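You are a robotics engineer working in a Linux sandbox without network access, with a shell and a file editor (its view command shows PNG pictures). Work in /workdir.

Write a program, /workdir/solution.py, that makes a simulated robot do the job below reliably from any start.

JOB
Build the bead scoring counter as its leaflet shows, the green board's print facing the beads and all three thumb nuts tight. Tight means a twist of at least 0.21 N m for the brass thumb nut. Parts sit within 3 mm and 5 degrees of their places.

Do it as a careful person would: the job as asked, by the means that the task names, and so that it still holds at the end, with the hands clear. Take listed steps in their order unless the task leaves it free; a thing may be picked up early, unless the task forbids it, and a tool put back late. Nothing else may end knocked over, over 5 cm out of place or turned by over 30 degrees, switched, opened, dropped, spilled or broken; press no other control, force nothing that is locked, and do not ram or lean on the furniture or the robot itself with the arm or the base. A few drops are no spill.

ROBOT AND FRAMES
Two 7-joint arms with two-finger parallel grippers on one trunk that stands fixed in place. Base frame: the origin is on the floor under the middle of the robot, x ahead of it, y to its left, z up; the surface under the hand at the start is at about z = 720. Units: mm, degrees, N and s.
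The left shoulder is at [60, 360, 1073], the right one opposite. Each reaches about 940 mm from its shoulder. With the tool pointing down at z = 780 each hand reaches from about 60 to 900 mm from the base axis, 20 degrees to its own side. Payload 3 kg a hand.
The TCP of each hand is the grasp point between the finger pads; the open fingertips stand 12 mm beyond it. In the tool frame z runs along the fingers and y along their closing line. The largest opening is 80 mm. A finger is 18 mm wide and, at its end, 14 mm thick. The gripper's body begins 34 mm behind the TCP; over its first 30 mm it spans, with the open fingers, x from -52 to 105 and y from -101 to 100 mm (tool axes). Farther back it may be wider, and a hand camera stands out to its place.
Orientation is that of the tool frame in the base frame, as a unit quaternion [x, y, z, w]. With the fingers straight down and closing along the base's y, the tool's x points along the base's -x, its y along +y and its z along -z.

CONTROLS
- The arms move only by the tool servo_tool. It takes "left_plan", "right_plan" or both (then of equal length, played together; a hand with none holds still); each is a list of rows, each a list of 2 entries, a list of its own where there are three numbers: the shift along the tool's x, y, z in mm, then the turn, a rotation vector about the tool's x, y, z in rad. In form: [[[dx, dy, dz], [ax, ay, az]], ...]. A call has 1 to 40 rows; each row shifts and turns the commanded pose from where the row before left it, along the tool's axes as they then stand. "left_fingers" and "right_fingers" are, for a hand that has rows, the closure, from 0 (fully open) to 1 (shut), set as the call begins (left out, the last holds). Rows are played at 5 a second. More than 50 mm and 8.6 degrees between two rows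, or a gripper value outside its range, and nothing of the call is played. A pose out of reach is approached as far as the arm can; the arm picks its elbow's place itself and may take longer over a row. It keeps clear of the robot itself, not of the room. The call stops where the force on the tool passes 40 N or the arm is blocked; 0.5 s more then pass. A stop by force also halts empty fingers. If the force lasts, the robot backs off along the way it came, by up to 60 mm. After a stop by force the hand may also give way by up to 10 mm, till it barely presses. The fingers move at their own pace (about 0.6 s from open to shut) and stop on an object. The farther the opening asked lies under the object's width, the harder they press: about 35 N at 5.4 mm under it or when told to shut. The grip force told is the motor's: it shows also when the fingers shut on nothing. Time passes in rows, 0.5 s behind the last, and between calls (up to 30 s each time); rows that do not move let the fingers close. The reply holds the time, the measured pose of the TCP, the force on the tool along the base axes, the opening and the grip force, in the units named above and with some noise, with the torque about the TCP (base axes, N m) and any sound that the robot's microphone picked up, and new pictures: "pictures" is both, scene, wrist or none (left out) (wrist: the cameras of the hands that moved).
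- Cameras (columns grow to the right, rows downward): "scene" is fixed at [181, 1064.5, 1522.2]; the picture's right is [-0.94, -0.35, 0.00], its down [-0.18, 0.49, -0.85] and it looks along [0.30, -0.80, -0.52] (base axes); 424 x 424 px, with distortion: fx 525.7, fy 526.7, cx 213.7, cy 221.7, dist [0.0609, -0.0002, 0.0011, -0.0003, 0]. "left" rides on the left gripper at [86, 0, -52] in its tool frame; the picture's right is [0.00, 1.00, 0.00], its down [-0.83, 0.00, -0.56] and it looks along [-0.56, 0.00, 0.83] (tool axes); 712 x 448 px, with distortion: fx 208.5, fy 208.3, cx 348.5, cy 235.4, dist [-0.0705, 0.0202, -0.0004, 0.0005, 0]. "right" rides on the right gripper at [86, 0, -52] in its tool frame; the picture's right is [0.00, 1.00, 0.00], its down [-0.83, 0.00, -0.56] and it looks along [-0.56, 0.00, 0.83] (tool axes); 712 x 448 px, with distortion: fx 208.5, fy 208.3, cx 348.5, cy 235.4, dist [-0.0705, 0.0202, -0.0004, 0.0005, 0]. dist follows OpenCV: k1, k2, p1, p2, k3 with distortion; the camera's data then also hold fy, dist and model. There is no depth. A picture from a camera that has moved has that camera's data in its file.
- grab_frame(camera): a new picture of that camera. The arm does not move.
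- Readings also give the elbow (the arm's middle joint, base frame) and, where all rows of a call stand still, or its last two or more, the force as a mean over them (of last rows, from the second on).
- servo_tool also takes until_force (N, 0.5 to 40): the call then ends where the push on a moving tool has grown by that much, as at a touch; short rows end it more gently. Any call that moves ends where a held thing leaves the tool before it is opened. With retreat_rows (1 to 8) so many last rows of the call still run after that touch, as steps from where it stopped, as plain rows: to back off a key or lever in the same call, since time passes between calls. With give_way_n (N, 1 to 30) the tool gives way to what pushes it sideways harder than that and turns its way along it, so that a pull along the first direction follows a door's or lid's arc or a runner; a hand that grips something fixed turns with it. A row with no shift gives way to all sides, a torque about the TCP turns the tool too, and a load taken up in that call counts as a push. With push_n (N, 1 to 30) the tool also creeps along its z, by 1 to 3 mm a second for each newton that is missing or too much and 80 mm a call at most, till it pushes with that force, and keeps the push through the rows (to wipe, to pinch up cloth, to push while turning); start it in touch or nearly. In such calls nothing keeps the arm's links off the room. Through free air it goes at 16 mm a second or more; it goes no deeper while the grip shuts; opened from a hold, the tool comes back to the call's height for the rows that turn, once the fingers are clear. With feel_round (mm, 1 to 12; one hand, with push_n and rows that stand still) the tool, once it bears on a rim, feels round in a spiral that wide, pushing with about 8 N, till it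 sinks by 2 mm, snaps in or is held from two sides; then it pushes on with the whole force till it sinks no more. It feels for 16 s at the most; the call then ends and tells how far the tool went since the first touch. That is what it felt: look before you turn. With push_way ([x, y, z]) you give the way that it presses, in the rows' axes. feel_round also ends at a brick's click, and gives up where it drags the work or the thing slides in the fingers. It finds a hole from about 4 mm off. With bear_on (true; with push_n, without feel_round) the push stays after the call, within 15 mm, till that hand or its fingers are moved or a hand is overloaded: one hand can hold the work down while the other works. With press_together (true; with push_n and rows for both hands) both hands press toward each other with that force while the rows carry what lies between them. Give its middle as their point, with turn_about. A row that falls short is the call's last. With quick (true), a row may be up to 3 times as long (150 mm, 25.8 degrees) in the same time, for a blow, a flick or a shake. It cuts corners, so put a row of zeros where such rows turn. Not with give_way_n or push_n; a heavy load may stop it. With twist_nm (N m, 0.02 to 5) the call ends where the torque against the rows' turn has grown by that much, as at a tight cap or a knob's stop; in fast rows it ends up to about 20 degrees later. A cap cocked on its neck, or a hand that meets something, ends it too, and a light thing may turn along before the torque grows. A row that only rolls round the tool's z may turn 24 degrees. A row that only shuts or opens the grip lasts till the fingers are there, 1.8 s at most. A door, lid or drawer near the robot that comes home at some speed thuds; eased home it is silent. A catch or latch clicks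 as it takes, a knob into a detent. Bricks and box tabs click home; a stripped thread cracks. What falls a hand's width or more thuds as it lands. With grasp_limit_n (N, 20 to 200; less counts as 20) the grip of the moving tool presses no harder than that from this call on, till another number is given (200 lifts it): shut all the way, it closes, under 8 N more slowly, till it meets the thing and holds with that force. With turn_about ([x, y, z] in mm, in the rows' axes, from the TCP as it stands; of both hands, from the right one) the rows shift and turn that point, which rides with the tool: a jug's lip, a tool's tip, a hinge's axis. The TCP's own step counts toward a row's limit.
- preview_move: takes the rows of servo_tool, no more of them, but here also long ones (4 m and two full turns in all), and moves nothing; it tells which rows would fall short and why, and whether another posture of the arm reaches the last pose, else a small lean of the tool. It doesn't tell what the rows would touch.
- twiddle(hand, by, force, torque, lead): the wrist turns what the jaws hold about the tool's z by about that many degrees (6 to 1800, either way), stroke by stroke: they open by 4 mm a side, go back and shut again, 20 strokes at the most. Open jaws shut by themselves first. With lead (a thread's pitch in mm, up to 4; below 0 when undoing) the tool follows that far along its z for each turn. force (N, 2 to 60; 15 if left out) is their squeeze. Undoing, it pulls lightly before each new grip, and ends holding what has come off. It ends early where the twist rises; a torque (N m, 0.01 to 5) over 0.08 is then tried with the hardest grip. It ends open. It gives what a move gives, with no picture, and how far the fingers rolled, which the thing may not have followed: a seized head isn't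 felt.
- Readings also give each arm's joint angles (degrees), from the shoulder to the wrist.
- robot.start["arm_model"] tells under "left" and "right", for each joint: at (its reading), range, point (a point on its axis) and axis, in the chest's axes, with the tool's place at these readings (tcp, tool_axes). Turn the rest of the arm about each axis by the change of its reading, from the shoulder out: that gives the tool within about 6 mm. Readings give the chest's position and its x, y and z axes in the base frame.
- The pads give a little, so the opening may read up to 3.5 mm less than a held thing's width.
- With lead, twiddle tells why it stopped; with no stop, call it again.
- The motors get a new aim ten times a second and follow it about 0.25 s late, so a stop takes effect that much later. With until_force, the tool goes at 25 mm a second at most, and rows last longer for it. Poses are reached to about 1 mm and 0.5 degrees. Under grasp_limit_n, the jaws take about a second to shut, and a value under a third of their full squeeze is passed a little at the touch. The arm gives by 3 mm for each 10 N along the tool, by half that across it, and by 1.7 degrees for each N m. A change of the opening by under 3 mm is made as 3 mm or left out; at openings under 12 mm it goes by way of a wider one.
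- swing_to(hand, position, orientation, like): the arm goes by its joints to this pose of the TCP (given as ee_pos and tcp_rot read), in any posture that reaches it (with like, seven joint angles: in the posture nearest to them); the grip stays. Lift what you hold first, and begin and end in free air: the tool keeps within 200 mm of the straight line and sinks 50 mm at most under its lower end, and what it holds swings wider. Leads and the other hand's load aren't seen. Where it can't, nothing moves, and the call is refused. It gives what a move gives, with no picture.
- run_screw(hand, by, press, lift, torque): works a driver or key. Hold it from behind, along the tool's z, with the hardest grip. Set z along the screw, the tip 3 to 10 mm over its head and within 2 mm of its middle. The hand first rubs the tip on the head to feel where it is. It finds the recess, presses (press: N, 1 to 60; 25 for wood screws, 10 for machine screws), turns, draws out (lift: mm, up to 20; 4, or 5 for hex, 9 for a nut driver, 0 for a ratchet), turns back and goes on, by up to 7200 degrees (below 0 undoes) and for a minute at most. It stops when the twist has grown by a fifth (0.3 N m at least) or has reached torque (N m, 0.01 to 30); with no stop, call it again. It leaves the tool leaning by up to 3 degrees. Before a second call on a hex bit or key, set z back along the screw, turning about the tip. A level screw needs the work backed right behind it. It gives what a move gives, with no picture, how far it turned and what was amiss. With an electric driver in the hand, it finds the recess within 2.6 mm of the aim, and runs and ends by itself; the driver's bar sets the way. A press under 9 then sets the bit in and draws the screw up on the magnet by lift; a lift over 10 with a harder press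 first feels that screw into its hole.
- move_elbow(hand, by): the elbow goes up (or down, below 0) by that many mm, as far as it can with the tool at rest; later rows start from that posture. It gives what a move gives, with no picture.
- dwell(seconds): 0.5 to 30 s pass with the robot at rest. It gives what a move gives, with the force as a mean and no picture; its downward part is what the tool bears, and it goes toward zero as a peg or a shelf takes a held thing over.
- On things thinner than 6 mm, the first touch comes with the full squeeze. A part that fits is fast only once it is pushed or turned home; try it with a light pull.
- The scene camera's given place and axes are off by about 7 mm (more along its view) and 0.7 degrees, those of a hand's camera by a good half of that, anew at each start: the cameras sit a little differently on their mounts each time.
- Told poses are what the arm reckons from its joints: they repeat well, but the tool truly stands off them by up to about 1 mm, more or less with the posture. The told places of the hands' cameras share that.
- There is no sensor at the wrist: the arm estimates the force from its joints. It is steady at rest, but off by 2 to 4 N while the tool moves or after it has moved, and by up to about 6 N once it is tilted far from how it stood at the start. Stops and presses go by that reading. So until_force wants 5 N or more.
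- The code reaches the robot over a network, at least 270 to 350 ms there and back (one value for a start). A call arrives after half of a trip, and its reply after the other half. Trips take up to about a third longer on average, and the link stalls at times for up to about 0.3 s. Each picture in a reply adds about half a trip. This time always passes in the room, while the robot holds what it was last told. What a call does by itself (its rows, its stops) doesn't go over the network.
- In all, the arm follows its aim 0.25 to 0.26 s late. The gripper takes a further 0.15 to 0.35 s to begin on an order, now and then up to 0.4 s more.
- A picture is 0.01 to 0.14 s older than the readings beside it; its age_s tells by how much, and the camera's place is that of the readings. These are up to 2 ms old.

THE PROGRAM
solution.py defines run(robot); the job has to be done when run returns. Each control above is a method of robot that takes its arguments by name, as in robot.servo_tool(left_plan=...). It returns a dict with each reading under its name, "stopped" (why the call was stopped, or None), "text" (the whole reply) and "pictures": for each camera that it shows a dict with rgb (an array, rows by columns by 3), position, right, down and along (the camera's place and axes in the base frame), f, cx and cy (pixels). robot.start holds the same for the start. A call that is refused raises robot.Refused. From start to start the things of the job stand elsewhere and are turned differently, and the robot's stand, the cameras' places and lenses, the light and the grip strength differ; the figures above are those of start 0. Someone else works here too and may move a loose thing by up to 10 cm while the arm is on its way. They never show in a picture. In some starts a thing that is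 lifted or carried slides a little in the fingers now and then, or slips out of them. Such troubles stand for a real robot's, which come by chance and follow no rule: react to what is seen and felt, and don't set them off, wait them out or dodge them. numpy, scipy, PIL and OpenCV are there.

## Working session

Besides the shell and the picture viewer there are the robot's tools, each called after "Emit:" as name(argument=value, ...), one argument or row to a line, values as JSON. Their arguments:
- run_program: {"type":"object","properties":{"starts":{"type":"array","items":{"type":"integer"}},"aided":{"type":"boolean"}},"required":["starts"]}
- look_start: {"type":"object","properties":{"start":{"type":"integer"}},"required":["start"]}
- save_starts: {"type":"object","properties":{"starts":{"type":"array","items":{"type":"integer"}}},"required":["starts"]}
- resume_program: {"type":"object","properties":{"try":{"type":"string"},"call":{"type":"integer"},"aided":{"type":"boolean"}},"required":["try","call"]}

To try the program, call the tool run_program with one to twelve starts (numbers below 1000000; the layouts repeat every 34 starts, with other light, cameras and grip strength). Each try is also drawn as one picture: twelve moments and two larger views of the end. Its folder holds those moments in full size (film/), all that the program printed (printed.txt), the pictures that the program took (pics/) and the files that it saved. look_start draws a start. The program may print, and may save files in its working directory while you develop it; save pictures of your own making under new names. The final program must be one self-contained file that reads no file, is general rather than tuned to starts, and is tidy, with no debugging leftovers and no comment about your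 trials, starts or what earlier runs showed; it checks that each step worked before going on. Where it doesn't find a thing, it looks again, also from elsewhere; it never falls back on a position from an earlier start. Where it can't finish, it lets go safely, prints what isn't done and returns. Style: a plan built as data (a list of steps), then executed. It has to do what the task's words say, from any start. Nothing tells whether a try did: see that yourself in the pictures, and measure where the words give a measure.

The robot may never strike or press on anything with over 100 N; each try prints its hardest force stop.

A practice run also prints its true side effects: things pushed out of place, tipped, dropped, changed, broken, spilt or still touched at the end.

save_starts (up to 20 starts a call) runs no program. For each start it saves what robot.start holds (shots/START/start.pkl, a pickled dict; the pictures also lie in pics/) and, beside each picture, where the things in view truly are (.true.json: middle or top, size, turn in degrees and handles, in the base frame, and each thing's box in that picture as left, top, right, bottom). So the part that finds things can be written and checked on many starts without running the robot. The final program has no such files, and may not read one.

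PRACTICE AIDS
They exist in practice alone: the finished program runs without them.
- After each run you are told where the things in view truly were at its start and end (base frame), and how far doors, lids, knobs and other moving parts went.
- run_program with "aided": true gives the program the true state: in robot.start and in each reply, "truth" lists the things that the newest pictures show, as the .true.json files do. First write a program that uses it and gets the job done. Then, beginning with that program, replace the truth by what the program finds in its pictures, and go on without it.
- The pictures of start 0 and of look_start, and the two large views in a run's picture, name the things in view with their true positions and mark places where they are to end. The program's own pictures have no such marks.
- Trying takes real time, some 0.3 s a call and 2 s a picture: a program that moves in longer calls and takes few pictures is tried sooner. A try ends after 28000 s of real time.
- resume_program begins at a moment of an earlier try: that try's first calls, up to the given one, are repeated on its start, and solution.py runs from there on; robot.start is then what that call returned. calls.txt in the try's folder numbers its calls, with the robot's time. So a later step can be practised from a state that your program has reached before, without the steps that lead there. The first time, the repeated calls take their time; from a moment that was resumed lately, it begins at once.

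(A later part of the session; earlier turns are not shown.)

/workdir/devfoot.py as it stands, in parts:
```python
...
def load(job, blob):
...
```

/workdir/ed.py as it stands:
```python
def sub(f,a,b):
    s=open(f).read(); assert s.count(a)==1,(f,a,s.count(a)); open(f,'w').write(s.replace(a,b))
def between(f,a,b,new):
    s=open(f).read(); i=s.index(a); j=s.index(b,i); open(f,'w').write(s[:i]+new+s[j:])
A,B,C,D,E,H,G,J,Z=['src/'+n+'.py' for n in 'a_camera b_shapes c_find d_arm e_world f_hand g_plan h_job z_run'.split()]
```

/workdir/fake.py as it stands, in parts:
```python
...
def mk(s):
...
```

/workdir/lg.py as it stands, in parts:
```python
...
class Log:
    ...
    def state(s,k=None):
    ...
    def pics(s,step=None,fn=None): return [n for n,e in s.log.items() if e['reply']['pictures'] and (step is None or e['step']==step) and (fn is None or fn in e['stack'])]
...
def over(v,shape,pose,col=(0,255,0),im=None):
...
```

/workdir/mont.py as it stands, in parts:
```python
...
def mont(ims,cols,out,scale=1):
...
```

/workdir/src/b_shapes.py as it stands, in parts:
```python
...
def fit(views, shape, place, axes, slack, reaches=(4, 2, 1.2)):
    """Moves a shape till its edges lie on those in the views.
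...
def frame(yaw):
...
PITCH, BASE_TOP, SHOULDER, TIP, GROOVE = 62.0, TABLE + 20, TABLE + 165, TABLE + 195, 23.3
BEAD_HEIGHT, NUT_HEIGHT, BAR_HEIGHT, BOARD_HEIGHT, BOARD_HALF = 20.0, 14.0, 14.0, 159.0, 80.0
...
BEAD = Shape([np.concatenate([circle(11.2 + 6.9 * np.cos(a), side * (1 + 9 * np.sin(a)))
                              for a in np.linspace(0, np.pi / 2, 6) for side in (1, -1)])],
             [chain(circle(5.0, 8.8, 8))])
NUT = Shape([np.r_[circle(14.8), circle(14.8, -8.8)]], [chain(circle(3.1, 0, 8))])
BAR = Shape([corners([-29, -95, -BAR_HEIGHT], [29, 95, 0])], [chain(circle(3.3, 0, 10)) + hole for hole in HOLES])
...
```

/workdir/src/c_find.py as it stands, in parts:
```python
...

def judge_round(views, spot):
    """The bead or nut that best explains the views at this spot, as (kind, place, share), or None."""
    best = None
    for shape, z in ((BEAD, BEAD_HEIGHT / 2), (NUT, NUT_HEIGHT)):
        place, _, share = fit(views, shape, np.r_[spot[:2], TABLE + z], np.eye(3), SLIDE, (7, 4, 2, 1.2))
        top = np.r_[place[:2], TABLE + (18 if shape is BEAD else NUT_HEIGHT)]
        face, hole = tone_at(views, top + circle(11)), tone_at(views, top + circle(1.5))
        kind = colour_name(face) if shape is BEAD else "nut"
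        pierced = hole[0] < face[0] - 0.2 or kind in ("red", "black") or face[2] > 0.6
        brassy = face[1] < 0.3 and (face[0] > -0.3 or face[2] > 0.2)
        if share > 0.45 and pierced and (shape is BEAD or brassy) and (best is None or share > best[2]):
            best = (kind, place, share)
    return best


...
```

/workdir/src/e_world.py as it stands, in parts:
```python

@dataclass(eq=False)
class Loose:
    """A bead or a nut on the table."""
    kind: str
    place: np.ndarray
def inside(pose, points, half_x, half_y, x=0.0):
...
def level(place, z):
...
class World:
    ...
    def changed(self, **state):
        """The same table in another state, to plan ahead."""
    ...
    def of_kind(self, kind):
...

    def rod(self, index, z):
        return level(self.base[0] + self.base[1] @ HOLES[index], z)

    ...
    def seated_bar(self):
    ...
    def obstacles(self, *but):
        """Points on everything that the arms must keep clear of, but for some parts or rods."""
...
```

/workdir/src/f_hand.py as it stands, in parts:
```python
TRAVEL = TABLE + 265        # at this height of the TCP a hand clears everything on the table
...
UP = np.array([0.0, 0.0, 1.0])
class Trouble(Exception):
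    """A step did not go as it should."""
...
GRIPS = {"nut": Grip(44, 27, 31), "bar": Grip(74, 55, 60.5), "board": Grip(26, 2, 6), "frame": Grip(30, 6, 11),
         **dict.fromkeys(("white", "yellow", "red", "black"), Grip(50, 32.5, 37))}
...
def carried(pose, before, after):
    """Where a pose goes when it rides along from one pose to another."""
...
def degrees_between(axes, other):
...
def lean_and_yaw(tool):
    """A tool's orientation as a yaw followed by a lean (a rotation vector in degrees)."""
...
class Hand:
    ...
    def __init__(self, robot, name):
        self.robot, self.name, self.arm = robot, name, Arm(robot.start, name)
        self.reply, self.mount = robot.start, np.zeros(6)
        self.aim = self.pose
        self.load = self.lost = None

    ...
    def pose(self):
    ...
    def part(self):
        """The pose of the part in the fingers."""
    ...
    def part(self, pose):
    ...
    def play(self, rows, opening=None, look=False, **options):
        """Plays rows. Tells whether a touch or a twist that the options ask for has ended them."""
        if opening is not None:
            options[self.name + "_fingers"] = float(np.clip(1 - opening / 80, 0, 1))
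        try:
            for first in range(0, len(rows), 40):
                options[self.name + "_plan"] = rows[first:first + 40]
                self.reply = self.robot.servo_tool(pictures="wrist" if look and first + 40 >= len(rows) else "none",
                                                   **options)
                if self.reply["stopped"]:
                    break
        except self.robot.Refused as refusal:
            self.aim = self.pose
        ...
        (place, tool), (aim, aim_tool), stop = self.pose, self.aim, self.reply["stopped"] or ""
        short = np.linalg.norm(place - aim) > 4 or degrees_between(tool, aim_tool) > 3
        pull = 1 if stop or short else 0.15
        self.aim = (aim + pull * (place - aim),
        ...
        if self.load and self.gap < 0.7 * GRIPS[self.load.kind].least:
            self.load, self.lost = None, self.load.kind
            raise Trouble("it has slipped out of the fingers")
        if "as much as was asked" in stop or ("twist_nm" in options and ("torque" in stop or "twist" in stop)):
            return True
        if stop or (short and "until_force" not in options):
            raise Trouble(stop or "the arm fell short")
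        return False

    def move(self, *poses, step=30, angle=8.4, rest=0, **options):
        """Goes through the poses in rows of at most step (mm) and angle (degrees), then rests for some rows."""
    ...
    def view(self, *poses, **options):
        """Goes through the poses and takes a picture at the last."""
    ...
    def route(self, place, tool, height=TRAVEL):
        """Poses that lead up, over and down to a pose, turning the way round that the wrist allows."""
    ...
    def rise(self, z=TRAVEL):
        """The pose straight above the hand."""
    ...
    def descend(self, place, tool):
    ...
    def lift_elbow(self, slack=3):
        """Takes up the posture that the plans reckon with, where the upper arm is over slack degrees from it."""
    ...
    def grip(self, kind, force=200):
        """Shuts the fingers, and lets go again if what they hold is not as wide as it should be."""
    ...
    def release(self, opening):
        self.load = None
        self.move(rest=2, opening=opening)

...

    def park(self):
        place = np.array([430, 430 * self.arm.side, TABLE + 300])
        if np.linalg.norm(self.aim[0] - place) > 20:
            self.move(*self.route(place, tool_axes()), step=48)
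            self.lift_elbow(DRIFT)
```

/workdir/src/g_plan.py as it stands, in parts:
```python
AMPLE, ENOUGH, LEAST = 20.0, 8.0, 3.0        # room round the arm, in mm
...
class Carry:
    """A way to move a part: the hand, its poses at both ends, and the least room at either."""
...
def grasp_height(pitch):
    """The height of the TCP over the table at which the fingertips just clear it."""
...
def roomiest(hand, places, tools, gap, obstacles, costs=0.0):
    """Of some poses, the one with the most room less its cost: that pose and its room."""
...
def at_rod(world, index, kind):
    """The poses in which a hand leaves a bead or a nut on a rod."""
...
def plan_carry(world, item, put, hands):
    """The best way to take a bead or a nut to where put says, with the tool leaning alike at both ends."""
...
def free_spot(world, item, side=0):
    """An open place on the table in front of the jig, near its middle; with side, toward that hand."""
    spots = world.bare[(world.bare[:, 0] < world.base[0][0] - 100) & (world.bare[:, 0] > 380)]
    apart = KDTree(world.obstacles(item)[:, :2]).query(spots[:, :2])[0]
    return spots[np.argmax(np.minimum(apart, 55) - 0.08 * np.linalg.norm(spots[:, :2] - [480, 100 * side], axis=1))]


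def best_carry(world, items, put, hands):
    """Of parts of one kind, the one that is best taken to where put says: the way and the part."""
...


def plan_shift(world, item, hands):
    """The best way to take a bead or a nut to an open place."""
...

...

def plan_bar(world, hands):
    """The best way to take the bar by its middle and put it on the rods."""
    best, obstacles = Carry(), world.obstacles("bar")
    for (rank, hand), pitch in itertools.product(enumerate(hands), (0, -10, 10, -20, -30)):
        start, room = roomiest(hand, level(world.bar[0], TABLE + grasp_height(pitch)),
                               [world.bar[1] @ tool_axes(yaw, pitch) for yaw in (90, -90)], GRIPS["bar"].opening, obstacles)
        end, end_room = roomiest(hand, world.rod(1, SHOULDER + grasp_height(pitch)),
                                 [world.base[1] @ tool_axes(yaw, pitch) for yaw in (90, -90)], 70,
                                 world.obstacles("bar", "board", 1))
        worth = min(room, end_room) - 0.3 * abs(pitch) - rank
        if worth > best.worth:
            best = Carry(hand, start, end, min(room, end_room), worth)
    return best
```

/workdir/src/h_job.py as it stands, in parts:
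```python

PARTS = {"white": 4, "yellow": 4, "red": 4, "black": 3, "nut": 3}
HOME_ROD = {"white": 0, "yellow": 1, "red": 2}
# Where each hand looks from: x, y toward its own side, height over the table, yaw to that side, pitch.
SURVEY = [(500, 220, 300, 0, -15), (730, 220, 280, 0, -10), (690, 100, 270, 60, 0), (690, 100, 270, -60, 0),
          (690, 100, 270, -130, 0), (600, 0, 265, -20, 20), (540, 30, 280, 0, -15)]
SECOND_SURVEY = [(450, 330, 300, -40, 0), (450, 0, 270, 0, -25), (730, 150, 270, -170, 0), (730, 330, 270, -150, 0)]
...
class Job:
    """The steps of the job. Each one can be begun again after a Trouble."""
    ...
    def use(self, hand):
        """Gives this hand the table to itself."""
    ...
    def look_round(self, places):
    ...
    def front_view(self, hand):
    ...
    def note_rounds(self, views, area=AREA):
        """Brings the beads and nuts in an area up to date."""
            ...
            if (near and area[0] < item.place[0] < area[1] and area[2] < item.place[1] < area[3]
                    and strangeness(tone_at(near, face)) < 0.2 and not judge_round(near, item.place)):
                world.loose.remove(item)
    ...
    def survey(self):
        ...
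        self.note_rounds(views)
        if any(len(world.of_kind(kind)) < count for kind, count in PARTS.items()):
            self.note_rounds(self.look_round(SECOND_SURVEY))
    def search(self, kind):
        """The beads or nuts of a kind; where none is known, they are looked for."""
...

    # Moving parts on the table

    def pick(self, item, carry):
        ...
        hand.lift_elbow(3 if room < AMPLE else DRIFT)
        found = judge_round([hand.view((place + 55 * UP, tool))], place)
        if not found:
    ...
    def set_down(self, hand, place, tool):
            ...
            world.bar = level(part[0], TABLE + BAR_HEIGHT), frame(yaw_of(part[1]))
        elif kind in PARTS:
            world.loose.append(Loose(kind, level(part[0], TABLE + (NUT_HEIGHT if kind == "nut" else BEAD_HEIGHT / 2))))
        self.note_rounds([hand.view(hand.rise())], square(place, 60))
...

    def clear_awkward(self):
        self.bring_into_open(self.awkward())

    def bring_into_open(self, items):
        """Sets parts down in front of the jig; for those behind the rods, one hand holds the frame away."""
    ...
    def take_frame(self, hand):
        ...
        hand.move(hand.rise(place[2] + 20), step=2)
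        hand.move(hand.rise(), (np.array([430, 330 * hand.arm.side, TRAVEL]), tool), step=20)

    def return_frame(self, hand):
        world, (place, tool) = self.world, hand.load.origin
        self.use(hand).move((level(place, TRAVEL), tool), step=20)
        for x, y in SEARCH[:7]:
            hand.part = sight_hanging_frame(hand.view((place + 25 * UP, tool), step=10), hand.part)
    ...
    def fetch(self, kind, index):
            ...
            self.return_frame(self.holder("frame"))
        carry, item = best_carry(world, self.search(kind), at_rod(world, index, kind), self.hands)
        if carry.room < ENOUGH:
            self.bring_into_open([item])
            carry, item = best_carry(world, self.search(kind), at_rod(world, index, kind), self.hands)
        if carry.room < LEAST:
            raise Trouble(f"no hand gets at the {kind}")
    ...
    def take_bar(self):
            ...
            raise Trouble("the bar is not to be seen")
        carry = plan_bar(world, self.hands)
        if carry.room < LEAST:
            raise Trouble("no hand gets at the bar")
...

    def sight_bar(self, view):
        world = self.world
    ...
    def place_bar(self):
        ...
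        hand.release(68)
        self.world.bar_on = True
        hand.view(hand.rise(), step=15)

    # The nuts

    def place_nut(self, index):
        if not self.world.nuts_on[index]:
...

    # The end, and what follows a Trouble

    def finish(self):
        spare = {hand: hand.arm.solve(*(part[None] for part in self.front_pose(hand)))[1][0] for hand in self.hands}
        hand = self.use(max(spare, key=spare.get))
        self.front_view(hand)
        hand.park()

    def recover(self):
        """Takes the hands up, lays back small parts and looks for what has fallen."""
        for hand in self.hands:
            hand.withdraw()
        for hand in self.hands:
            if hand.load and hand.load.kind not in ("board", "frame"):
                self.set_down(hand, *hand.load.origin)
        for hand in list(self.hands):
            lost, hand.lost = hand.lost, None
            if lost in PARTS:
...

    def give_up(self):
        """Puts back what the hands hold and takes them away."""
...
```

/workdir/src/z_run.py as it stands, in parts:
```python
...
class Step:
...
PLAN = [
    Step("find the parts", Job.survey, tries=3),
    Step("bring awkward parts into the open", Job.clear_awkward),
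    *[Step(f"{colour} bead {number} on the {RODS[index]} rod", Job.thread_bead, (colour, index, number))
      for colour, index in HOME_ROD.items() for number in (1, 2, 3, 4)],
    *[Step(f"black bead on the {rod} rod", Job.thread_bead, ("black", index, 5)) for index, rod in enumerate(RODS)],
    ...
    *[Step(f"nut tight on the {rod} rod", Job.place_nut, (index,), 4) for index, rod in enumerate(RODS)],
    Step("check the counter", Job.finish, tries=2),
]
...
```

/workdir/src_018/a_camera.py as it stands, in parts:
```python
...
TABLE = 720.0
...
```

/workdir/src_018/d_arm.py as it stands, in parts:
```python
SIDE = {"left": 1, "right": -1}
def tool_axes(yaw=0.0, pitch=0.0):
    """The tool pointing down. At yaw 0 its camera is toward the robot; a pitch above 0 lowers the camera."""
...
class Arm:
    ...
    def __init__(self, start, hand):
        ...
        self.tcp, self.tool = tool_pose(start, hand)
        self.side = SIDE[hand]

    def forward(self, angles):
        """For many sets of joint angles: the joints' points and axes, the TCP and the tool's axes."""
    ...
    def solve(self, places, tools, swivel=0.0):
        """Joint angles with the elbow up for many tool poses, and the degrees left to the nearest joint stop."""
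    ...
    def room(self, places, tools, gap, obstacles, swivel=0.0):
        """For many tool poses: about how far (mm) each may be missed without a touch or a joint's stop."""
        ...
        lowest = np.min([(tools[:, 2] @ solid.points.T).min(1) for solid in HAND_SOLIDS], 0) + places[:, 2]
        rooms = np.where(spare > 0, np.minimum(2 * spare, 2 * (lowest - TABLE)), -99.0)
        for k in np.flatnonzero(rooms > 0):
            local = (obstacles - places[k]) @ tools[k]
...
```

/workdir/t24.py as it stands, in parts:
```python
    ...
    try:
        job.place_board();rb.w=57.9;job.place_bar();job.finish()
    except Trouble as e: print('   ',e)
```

View /workdir/runs/019_start2/film.png

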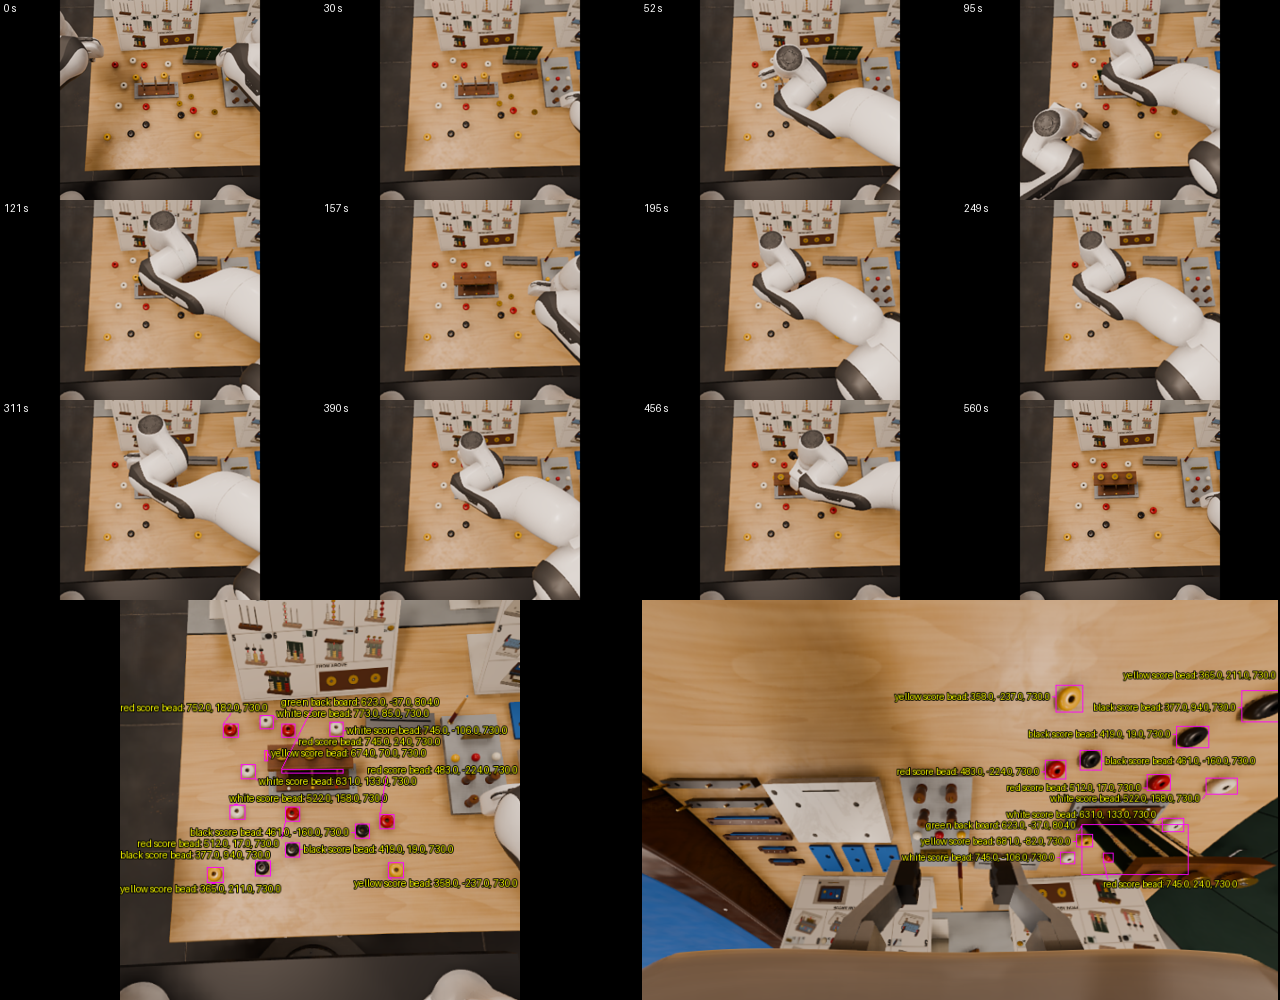

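```bash
cd /workdir && cp -r src src_019 && python - <<'E'
from ed import *
sub(H,'''        short = np.linalg.norm(place - aim) > 4 or degrees_between(tool, aim_tool) > 3
''','''        short = "until_force" not in options and (np.linalg.norm(place - aim) > 4 or degrees_between(tool, aim_tool) > 3)
''')
sub(H,'''        if stop or (short and "until_force" not in options):''','''        if stop or short:''')
sub(H,'''self.load = self.lost = None''','''self.load = None''')
sub(H,'''            self.load, self.lost = None, self.load.kind
''','''            self.load = None
''')
between(H,'''    def park(self):''','''            self.move(*self.route(place, tool_axes()), step=48)''','''    def park(self):
        if np.linalg.norm(self.aim[0] - self.arm.rest) > 20:
''')
sub(H,'self.route(place, tool_axes()), step=48','self.route(self.arm.rest, tool_axes()), step=48')
sub(D,'''        self.side = SIDE[hand]
''','''        self.side = SIDE[hand]
        self.rest = np.array([380, 520 * self.side, TABLE + 300])
''')
sub(D,'''        rooms = np.where(spare > 0, np.minimum(2 * spare, 2 * (lowest - TABLE)), -99.0)
''','''        from_other = np.linalg.norm((places - self.rest * [1, -1, 1])[:, :2], axis=1) - 320
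        rooms = np.where(spare > 0, np.min([2 * spare, 2 * (lowest - TABLE), from_other], 0), -99.0)
''')
sub(J,'''(np.array([430, 330 * hand.arm.side, TRAVEL]), tool)''','''(hand.arm.rest, tool)''')
sub(J,'''        self.use(hand).move((level(place, TRAVEL), tool), step=20)
''','''        self.use(hand).move((level(place, TRAVEL), tool), step=20)
''')
sub(G,'''    spots = world.bare[(world.bare[:, 0] < world.base[0][0] - 100) & (world.bare[:, 0] > 380)]
''','''    x, y, _ = world.bare.T
    spots = world.bare[(x > 380) & (x < world.base[0][0] - 100) & (np.abs(y - 50 * side) < 190)]
''')
# known kinds
sub(C,'''def judge_round(views, spot):
    """The bead or nut that best explains the views at this spot, as (kind, place, share), or None."""''','''def judge_round(views, spot, expected=None):
    """The bead or nut that best explains the views at this spot, as (kind, place, share), or None.

    For the expected kind a good outline is enough, since a shiny top may mirror what stands behind it."""''')
sub(C,'''        if share > 0.45 and pierced and (shape is BEAD or brassy) and (best is None or share > best[2]):''','''        likely = share > 0.45 and pierced and (shape is BEAD or brassy) or share > 0.55 and kind == expected
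        if likely and (best is None or share > best[2]):''')
sub(J,'not judge_round(near, item.place)','not judge_round(near, item.place, item.kind)')
sub(J,'judge_round([hand.view((place + 55 * UP, tool))], place)','judge_round([hand.view((place + 55 * UP, tool))], place, kind)')
# stock
sub(J,'''PARTS = {"white": 4, "yellow": 4, "red": 4, "black": 3, "nut": 3}
HOME_ROD = {"white": 0, "yellow": 1, "red": 2}
''','')
sub(E,'''

@dataclass(eq=False)
class Loose:''','''

HOME_ROD = {"white": 0, "yellow": 1, "red": 2}        # four of each, then a black bead on every rod


@dataclass(eq=False)
class Loose:''')
sub(E,'''    def rod(self, index, z):''','''    def missing(self):
        """Whether fewer beads or nuts are known than are still needed."""
        needed = {"black": sum(count < 5 for count in self.stacks), "nut": self.nuts_on.count(False),
                  **{colour: 4 - self.stacks[index] for colour, index in HOME_ROD.items()}}
        return any(len(self.of_kind(kind)) < count for kind, count in needed.items())

    def rod(self, index, z):''')
between(J,'''        if any(len(world.of_kind(kind)) < count''','''    # Moving parts on the table''','''        self.take_stock([SECOND_SURVEY])

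    def take_stock(self, rounds=(SURVEY, SECOND_SURVEY)):
        """Looks for beads and nuts while some are missing."""
        for places in rounds:
            if self.world.missing():
                self.note_rounds(self.look_round(places))

''')
sub(J,'''        elif kind in PARTS:
''','''        elif kind not in ("board", "frame"):
''')
sub(J,'''    def clear_awkward(self):
''','''    def clear_awkward(self):
''')
sub(J,'''        carry, item = best_carry(world, self.search(kind), at_rod(world, index, kind), self.hands)
        if carry.room < ENOUGH:
            self.bring_into_open([item])
            carry, item = best_carry(world, self.search(kind), at_rod(world, index, kind), self.hands)
''','''        carry, item = best_carry(world, kind, index, self.hands)
        if item and carry.room < ENOUGH:
            self.bring_into_open([item])
            carry, item = best_carry(world, kind, index, self.hands)
        if not item:
            raise Trouble(f"no {kind} is to be seen")
''')
between(G,'def best_carry(','def plan_shift','''def best_carry(world, kind, index, hands):
    """Of the parts of a kind, the one that is best taken to a rod: the way and the part."""
    items, put = world.of_kind(kind), at_rod(world, index, kind)
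    best = Carry(), next(iter(items), None)
    for item in items:
        if best[0].worth < AMPLE:
            best = max(best, (plan_carry(world, item, put, hands), item), key=lambda entry: entry[0].worth)
    return best


''')
between(J,'''        for hand in list(self.hands):
            lost, hand.lost''','''    def give_up''','''        if self.world.leaflet:
            self.take_stock()

''')
E
cat > t28.py <<'E'
from fake import *
rb,job=mk(2)
for s in F:
    rb,job=mk(s);w=job.world.changed(stacks=[5,5,5],board_in=True,bar_on=True,loose=[])
    out=[]
    for hand in job.hands:
        sd=hand.arm.side
        for pitch in (-45,-60,-75):
            tool=w.base[1]@tool_axes(90*sd,pitch);place=level(w.base[0]+w.base[1]@[GROOVE,sd*80,0],866)
            a,sp=hand.arm.solve(np.array([place,place-60*tool[:,2]]),np.array([tool,tool]))
            out.append((hand.name[0],pitch,a[0].round().tolist(),sp.min().round(),hand.arm.room(place[None],tool[None],26,w.obstacles('board'))[0].round(1)))
    print(s,w.base[0].round(),(w.leaflet[0]-w.base[0]).round())
    for o in out:print('    ',*o)
E
python t28.py | head -50
```

```text
0 [650.  12. 740.] [234.   6. -18.]
     l -45 [16.0, 35.0, 0.0, 104.0, 65.0, 48.0, 57.0] 51.0 -10.3
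     l -60 [12.0, 38.0, 0.0, 103.0, 79.0, 60.0, 45.0] 61.0 1.9
     l -75 [9.0, 43.0, 0.0, 101.0, 88.0, 73.0, 37.0] 56.0 10.6
     r -45 [18.0, 36.0, 0.0, 103.0, 66.0, 47.0, 58.0] 49.0 -10.3
     r -60 [15.0, 39.0, 0.0, 102.0, 80.0, 58.0, 46.0] 60.0 1.9
     r -75 [11.0, 43.0, 0.0, 101.0, 90.0, 71.0, 38.0] 56.0 10.6
1 [ 600. -138.  740.] [236.  -8. -18.]
     l -45 [32.0, 37.0, 0.0, 102.0, 73.0, 39.0, 63.0] 45.0 -10.3
     l -60 [28.0, 39.0, 0.0, 102.0, 90.0, 50.0, 47.0] 60.0 1.9
     l -75 [25.0, 42.0, 0.0, 102.0, 102.0, 63.0, 36.0] 57.0 10.6
     r -45 [4.0, 26.0, 0.0, 119.0, 63.0, 52.0, 46.0] 54.0 -10.3
     r -60 [-0.0, 30.0, 0.0, 117.0, 72.0, 65.0, 37.0] 57.0 1.9
     r -75 [-4.0, 36.0, 0.0, 113.0, 79.0, 79.0, 31.0] 61.0 10.6
2 [600. -38. 740.] [248. -28. -18.]
     l -45 [23.0, 31.0, 0.0, 112.0, 72.0, 43.0, 55.0] 52.0 -10.3
     l -60 [19.0, 33.0, 0.0, 111.0, 86.0, 55.0, 42.0] 59.0 1.9
     l -75 [15.0, 38.0, 0.0, 110.0, 95.0, 69.0, 33.0] 60.0 10.6
     r -45 [15.0, 28.0, 0.0, 116.0, 69.0, 47.0, 51.0] 55.0 -10.3
     r -60 [11.0, 31.0, 0.0, 115.0, 80.0, 60.0, 39.0] 57.0 1.9
     r -75 [7.0, 36.0, 0.0, 113.0, 88.0, 74.0, 32.0] 60.0 10.6
3 [600. -87. 740.] [248. -12. -18.]
     l -45 [27.0, 34.0, 0.0, 107.0, 73.0, 41.0, 59.0] 49.0 -10.3
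     l -60 [24.0, 36.0, 0.0, 107.0, 88.0, 52.0, 44.0] 61.0 1.9
     l -75 [20.0, 40.0, 0.0, 107.0, 98.0, 67.0, 35.0] 59.0 10.6
     r -45 [10.0, 27.0, 0.0, 118.0, 66.0, 50.0, 48.0] 54.0 -10.3
     r -60 [5.0, 30.0, 0.0, 116.0, 76.0, 63.0, 38.0] 57.0 1.9
     r -75 [1.0, 36.0, 0.0, 114.0, 83.0, 77.0, 31.0] 60.0 10.6
5 [600. -88. 740.] [236. -10. -18.]
     l -45 [28.0, 34.0, 0.0, 107.0, 73.0, 41.0, 59.0] 49.0 -10.3
     l -60 [24.0, 36.0, 0.0, 107.0, 88.0, 52.0, 44.0] 61.0 1.9
     l -75 [20.0, 40.0, 0.0, 107.0, 98.0, 67.0, 35.0] 59.0 10.6
     r -45 [10.0, 26.0, 0.0, 118.0, 66.0, 50.0, 48.0] 54.0 -10.3
     r -60 [5.0, 30.0, 0.0, 116.0, 76.0, 63.0, 38.0] 56.0 1.9
     r -75 [1.0, 36.0, 0.0, 114.0, 83.0, 76.0, 31.0] 60.0 10.6
7 [700.  12. 740.] [226. 106. -18.]
     l -45 [14.0, 42.0, 0.0, 93.0, 61.0, 52.0, 62.0] 46.0 -10.3
     l -60 [11.0, 45.0, 0.0, 92.0, 75.0, 62.0, 50.0] 54.0 1.9
     l -75 [8.0, 49.0, 0.0, 89.0, 86.0, 74.0, 43.0] 50.0 10.6
     r -45 [17.0, 43.0, 0.0, 91.0, 61.0, 51.0, 63.0] 45.0 -10.3
     r -60 [13.0, 46.0, 0.0, 90.0, 76.0, 60.0, 51.0] 53.0 1.9
     r -75 [10.0, 50.0, 0.0, 88.0, 87.0, 72.0, 43.0] 49.0 10.6
8 [600.  12. 740.] [240.   6. -18.]
     l -45 [18.0, 29.0, 0.0, 115.0, 70.0, 46.0, 52.0] 54.0 -10.3
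     l -60 [14.0, 32.0, 0.0, 114.0, 82.0, 58.0, 40.0] 57.0 1.9
     l -75 [10.0, 37.0, 0.0, 112.0, 90.0, 72.0, 32.0] 60.0 10.6
     r -45 [20.0, 30.0, 0.0, 113.0, 71.0, 44.0, 53.0] 53.0 -10.3
     r -60 [16.0, 32.0, 0.0, 113.0, 84.0, 57.0, 41.0] 57.0 1.9
     r -75 [12.0, 37.0, 0.0, 112.0, 92.0, 71.0, 33.0] 60.0 10.6
12 [600.  12. 740.] [252.  14. -18.]
```

```bash
cd /workdir && cat > t29.py <<'E'
from lg import *
ims=[]
for s in (2,7,12,16,19,27,30):
    L=Log(f'019_start{s}');w,_=L.state()
    p=[n for n in L.pics(19) if L.log[n]['stack'][:2]==['place_bar','view']]
    if not p: continue
    v=L.view(p[-1]);g=w.seated_bar()
    r=fit([v],BAR,*g,[1.5,1.5,3,2,2,1]);print(s,r[0]-g[0],Rotation.from_matrix(r[1]).as_rotvec(degrees=True),round(r[2],2),end=' | ')
    for dz in (5,10,16):
        r=fit([v],BAR,g[0]+dz*UP,g[1],[1.5,1.5,3,2,2,1]);print(dz,(r[0]-g[0])[2].round(1),round(r[2],2),end=' ; ')
    print();ims.append(over(v,BAR,g))
    for k in (20,21,22):
        for n in [n for n in L.pics(k) if L.log[n]['stack'][:3]==['place_nut','tighten_nut','view']]:
            v=L.view(n);res=[fit([v],NUT,w.rod(k-20,z),np.eye(3),[1.5,1.5,1.5,0,0,0]) for z in (913,916,919)]
            print('     nut',k-20,*[(r[0]-w.rod(k-20,913),round(r[2],2)) for r in res])
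mont(ims[:4],2,'v/a.png',1)
E
python t29.py
```

```text
2 [ 0.61 -0.43 -0.59] [-0.12 -0.23 -0.17] 0.88 | 5 -0.6 0.88 ; 10 4.5 0.58 ; 16 8.0 0.55 ; 
     nut 0 (array([ 0.46, -0.15,  0.05]), 0.5) (array([0.45, 0.13, 3.77]), 0.21) (array([0.35, 1.09, 6.68]), 0.35)
     nut 1 (array([ 0.02, -0.27, -0.37]), 0.57) (array([-0.33, -1.07,  0.86]), 0.49) (array([0.58, 0.57, 6.49]), 0.47)
     nut 2 (array([ 0.01,  0.06, -0.1 ]), 0.63) (array([-0.33, -0.57,  0.93]), 0.59) (array([0.53, 1.14, 6.56]), 0.45)
7 [ 0.19  0.08 -0.4 ] [ 0.11  0.21 -0.17] 0.88 | 5 -0.4 0.89 ; 10 3.8 0.6 ; 16 9.6 0.53 ; 
     nut 0 (array([ 0.8 , -0.2 , -0.12]), 0.51) (array([ 0.6 , -0.02,  2.94]), 0.2) (array([0.79, 0.98, 6.65]), 0.36)
     nut 1 (array([-0.01,  0.  ,  0.12]), 0.66) (array([-0.28, -0.8 ,  1.22]), 0.61) (array([0.54, 0.91, 6.97]), 0.31)
12 [ 1.12  0.03 -0.34] [0.1  0.21 0.03] 0.84 | 5 -0.3 0.84 ; 10 7.8 0.56 ; 16 12.3 0.54 ; 
     nut 0 (array([ 0.37, -0.5 ,  0.17]), 0.46) (array([-0.09,  1.04,  3.79]), 0.14) (array([0.98, 0.67, 6.82]), 0.37)
     nut 1 (array([ 0.46,  0.19, -0.06]), 0.37) (array([-0.01, -0.45,  1.4 ]), 0.23) (array([0.52, 0.9 , 6.94]), 0.35)
     nut 2 (array([0.37, 0.72, 0.  ]), 0.4) (array([ 0.64, -0.48,  2.12]), 0.23) (array([-0.82,  0.62,  6.41]), 0.2)
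16 [ 1.06  0.23 -0.34] [ 0.02  0.3  -0.19] 0.85 | 5 3.3 0.59 ; 10 3.5 0.6 ; 16 9.8 0.54 ; 
     nut 0 (array([0.28, 0.53, 0.22]), 0.62) (array([-0.04, -0.56,  1.38]), 0.51) (array([0.21, 0.39, 5.85]), 0.16)
     nut 1 (array([0.18, 0.19, 0.06]), 0.57) (array([-0.46, -0.75,  1.23]), 0.54) (array([0.59, 1.17, 6.86]), 0.47)
19 [-0.09  0.12 -0.13] [0.24 0.13 0.15] 0.9 | 5 -0.1 0.9 ; 10 4.3 0.62 ; 16 9.9 0.53 ; 
     nut 0 (array([ 0.26,  0.04, -0.37]), 0.65) (array([0.4, 0.3, 3.3]), 0.18) (array([0.78, 0.66, 6.72]), 0.43)
     nut 1 (array([-0.08, -0.36, -0.18]), 0.51) (array([-0.59, -1.34,  1.23]), 0.5) (array([0.53, 0.59, 6.57]), 0.38)
27 [ 0.12  0.2  -0.27] [ 0.09  0.07 -0.14] 0.86 | 5 -0.2 0.86 ; 10 -0.1 0.86 ; 16 8.3 0.51 ; 
     nut 0 (array([ 1.06, -0.22, -0.23]), 0.61) (array([ 0.3 , -1.13,  0.9 ]), 0.52) (array([0.98, 0.77, 6.44]), 0.24)
     nut 1 (array([ 0.83,  0.32, -0.71]), 0.59) (array([-0.66, -0.51,  0.94]), 0.41) (array([ 1.69, -0.14,  7.85]), 0.36)
     nut 2 (array([-0.53, -0.17, -0.22]), 0.55) (array([ 0.18, -0.74,  0.95]), 0.49) (array([-0.95,  0.83,  7.01]), 0.31)
30 [ 0.89  0.77 -0.86] [0.08 0.26 0.1 ] 0.85 | 5 -0.8 0.85 ; 10 4.0 0.6 ; 16 10.2 0.57 ; 
     nut 0 (array([0.38, 0.32, 0.5 ]), 0.38) (array([ 0.27, -0.66,  1.88]), 0.34) (array([0.98, 1.5 , 7.24]), 0.39)
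     nut 1 (array([-0.19,  0.83,  0.24]), 0.5) (array([-1.18, -0.32,  1.71]), 0.52) (array([0.85, 1.51, 6.93]), 0.38)
     nut 2 (array([ 0.13, -0.11,  0.17]), 0.48) (array([-0.28, -1.06,  1.41]), 0.46) (array([0.68, 0.93, 6.99]), 0.31)
```

View /workdir/v/a.png

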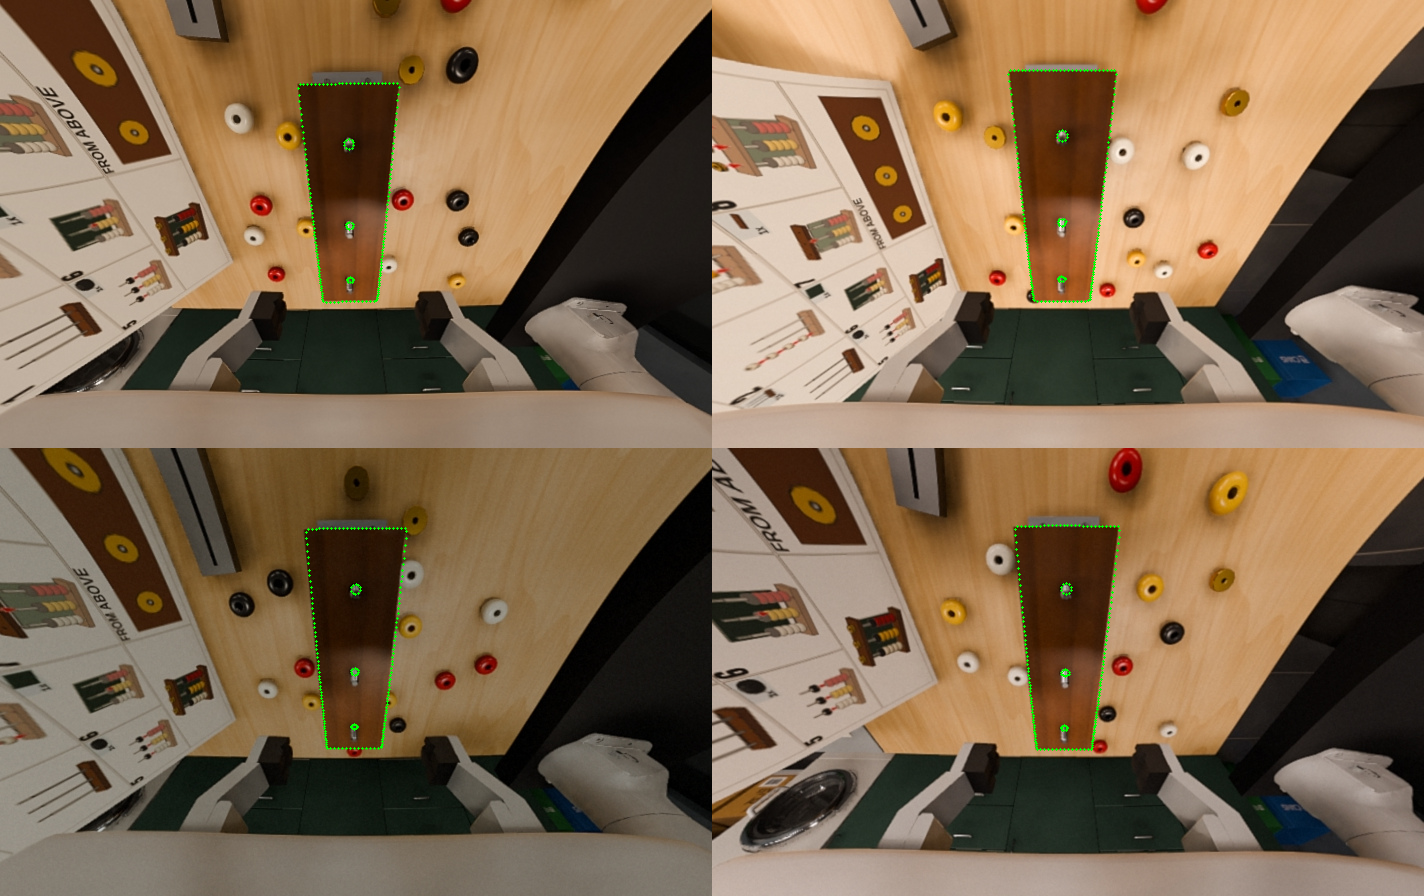

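```bash
cd /workdir && python - <<'E'
from ed import *
s=open(G).read();i=s.index('def plan_bar(');open(G,'w').write(s[:i]+'''def plan_bar(world, hands):
    """The best way to take the bar, at or near its middle, and put it on the rods."""
    def at(bar, gap, obstacles):
        foot = bar[0] + (grasp_height(pitch) - BAR_HEIGHT) * UP
        return roomiest(hand, [foot + way * offset * bar[1][:, 1] for way in (1, -1)],
                        [bar[1] @ tool_axes(way * 90, pitch) for way in (1, -1)], gap, obstacles)

    best, on_table, on_frame = Carry(), world.obstacles("bar"), world.obstacles("bar", "board", 0, 1, 2)
    for (rank, hand), pitch, offset in itertools.product(enumerate(hands), (0, -10, 10, -20, -30), (0, 31, -31)):
        cost = rank + 0.3 * abs(pitch) + 0.3 * abs(offset)
        if AMPLE - cost > best.worth:
            (start, room), (end, end_room) = at(world.bar, GRIPS["bar"].opening, on_table), at(world.seated_bar(), 70, on_frame)
            if min(room, end_room) - cost > best.worth:
                best = Carry(hand, start, end, min(room, end_room), min(room, end_room) - cost)
    return best
''')
between(J,'''        carry = plan_bar(world, self.hands)
''','''    def sight_bar(self, view):''','''        if plan_bar(world, self.hands).room < ENOUGH:
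            self.bring_into_open([item for item in world.loose if inside(world.bar, item.place, 85, 40)])
        carry, planned = plan_bar(world, self.hands), world.bar
        if carry.room < LEAST:
            raise Trouble("no hand gets at the bar")
        hand, (place, tool) = self.use(carry.hand), carry.pick
        self.sight_bar(hand.view(*hand.route(level(place, TRAVEL), tool), opening=opening, step=48))
        hand.lift_elbow()
        self.sight_bar(hand.view((place + 70 * UP, tool)))
        hand.descend(*carried(carry.pick, planned, world.bar))
        hand.grip("bar")
        axes = frame(lean_and_yaw(hand.pose[1])[1] + 90)
        hand.carry("bar", (hand.pose[0] + axes @ ((world.bar[0] - hand.pose[0]) @ axes * [0, 1, 1]), axes))
        world.bar = None
        return hand, (level(carry.put[0] - 60 * world.base[1][:, 0], place[2] + TIP + 10 - TABLE), carry.put[1])

''')
between(J,'''        self.world.bar_on = True
''','''    # The nuts''','''        self.world.bar_on = True
        top, _, share = fit([hand.view(hand.rise(), step=15)], BAR, *self.world.seated_bar(), [1.5, 1.5, 3, 2, 2, 1])
        if share < 0.6 or top[2] > SHOULDER + BAR_HEIGHT + 2.5:
            raise Trouble("the bar is not down on the rods' shoulders")

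''')
sub(J,'''    # The end, and what follows a Trouble
''','''    # The end, and what follows a Trouble

    def right_board(self):
        """The board has play in its groove. Fingers that nearly shut round its edge stand it upright."""
        world, hand = self.world, self.use(max(self.hands, key=lambda hand: hand.arm.side))
        tool = world.base[1] @ tool_axes(90, -80)
        edge = level(world.base[0] + world.base[1] @ [GROOVE, BOARD_HALF + 3, 0], SHOULDER - 23)
        outside = edge - 50 * tool[:, 2], tool
        hand.view(*hand.route(*outside), opening=26, step=30)
        hand.move((edge, tool), step=5, until_force=8)
        hand.move(rest=4, opening=6.5)
        hand.move(rest=2, opening=26)
        hand.view(outside, step=10)
''')
sub(Z,'''    Step("check the counter"''','''    Step("board upright", Job.right_board, tries=3),
    Step("check the counter"''')
E
cat > add1.py <<'E'

def _finish(self):
    for hand in sorted(self.hands,key=lambda h:-h.arm.side):
        self.use(hand); self.front_view(hand)
        hand.view(*hand.route(level(self.world.base[0],TABLE+190)-[200,0,0],tool_axes(0,15)),step=40)
    hand.park()
PLAN[-1].action=_finish
E
sed -i 's/job.place_bar();job.finish()/job.place_bar();job.right_board();job.finish()/' t24.py; python t24.py 2>&1 | tail -30; python mkdev.py add=add1.py
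```

```text
start 0 [650.  12. 740.] [ 772. -233.  884.] 2 [((array([-0.08,  2.  ,  0.  ]), np.float64(92.39556432686702)), array([  1., -31.,   1.]), 20)]
start 1 [ 600. -138.  740.] [ 765. -368.  884.] 12 [((array([-0.42,  1.95,  0.  ]), np.float64(102.18244635702673)), array([  7., -30.,   1.]), 20)]
start 2 [600. -38. 740.] [ 757. -280.  884.] -3 [((array([0.09, 2.  , 0.  ]), np.float64(87.29991039873255)), array([ -1., -31.,   1.]), 20)]
start 3 [600. -87. 740.] [ 770. -314.  884.] 11 [((array([-0.38,  1.96,  0.  ]), np.float64(101.04108395032239)), array([  6., -30.,   1.]), 20)]
start 5 [600. -88. 740.] [ 703. -328.  884.] 0 [((array([0.01, 2.  , 0.  ]), np.float64(89.72508108951408)), array([ -0., -31.,   1.]), 20)]
start 7 [700.  12. 740.] [ 861. -217.  884.] 17 [((array([ 1.46, -4.78,  0.  ]), np.float64(106.97266723994628)), array([  9., -30.,   1.]), 20)]
start 8 [600.  12. 740.] [ 735. -219.  884.] 10 [((array([-0.35,  1.97,  0.  ]), np.float64(100.02809453317971)), array([  5., -31.,   1.]), 20)]
start 12 [600.  12. 740.] [ 781. -141.  884.] 4 [((array([-0.15,  1.99,  0.  ]), np.float64(94.38185992987657)), array([  2., -31.,   1.]), 20)]
start 13 [600.  12. 740.] [ 748. -181.  884.] 14 [((array([-0.49,  1.94,  0.  ]), np.float64(104.23579493592766)), array([  8., -30.,   1.]), 20)]
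start 16 [700. -39. 740.] [ 844. -251.  884.] -12 [((array([0.4 , 1.96, 0.  ]), np.float64(78.43834935044984)), array([ -6., -30.,   1.]), 20)]
start 19 [ 650. -138.  740.] [ 792. -358.  884.] 18 [((array([-0.62,  1.9 ,  0.  ]), np.float64(108.18541114247647)), array([ 10., -29.,   1.]), 20)]
start 24 [650. -38. 740.] [ 824. -283.  884.] 6 [((array([-0.22,  1.99,  0.  ]), np.float64(96.35528197914623)), array([  3., -31.,   1.]), 20)]
```

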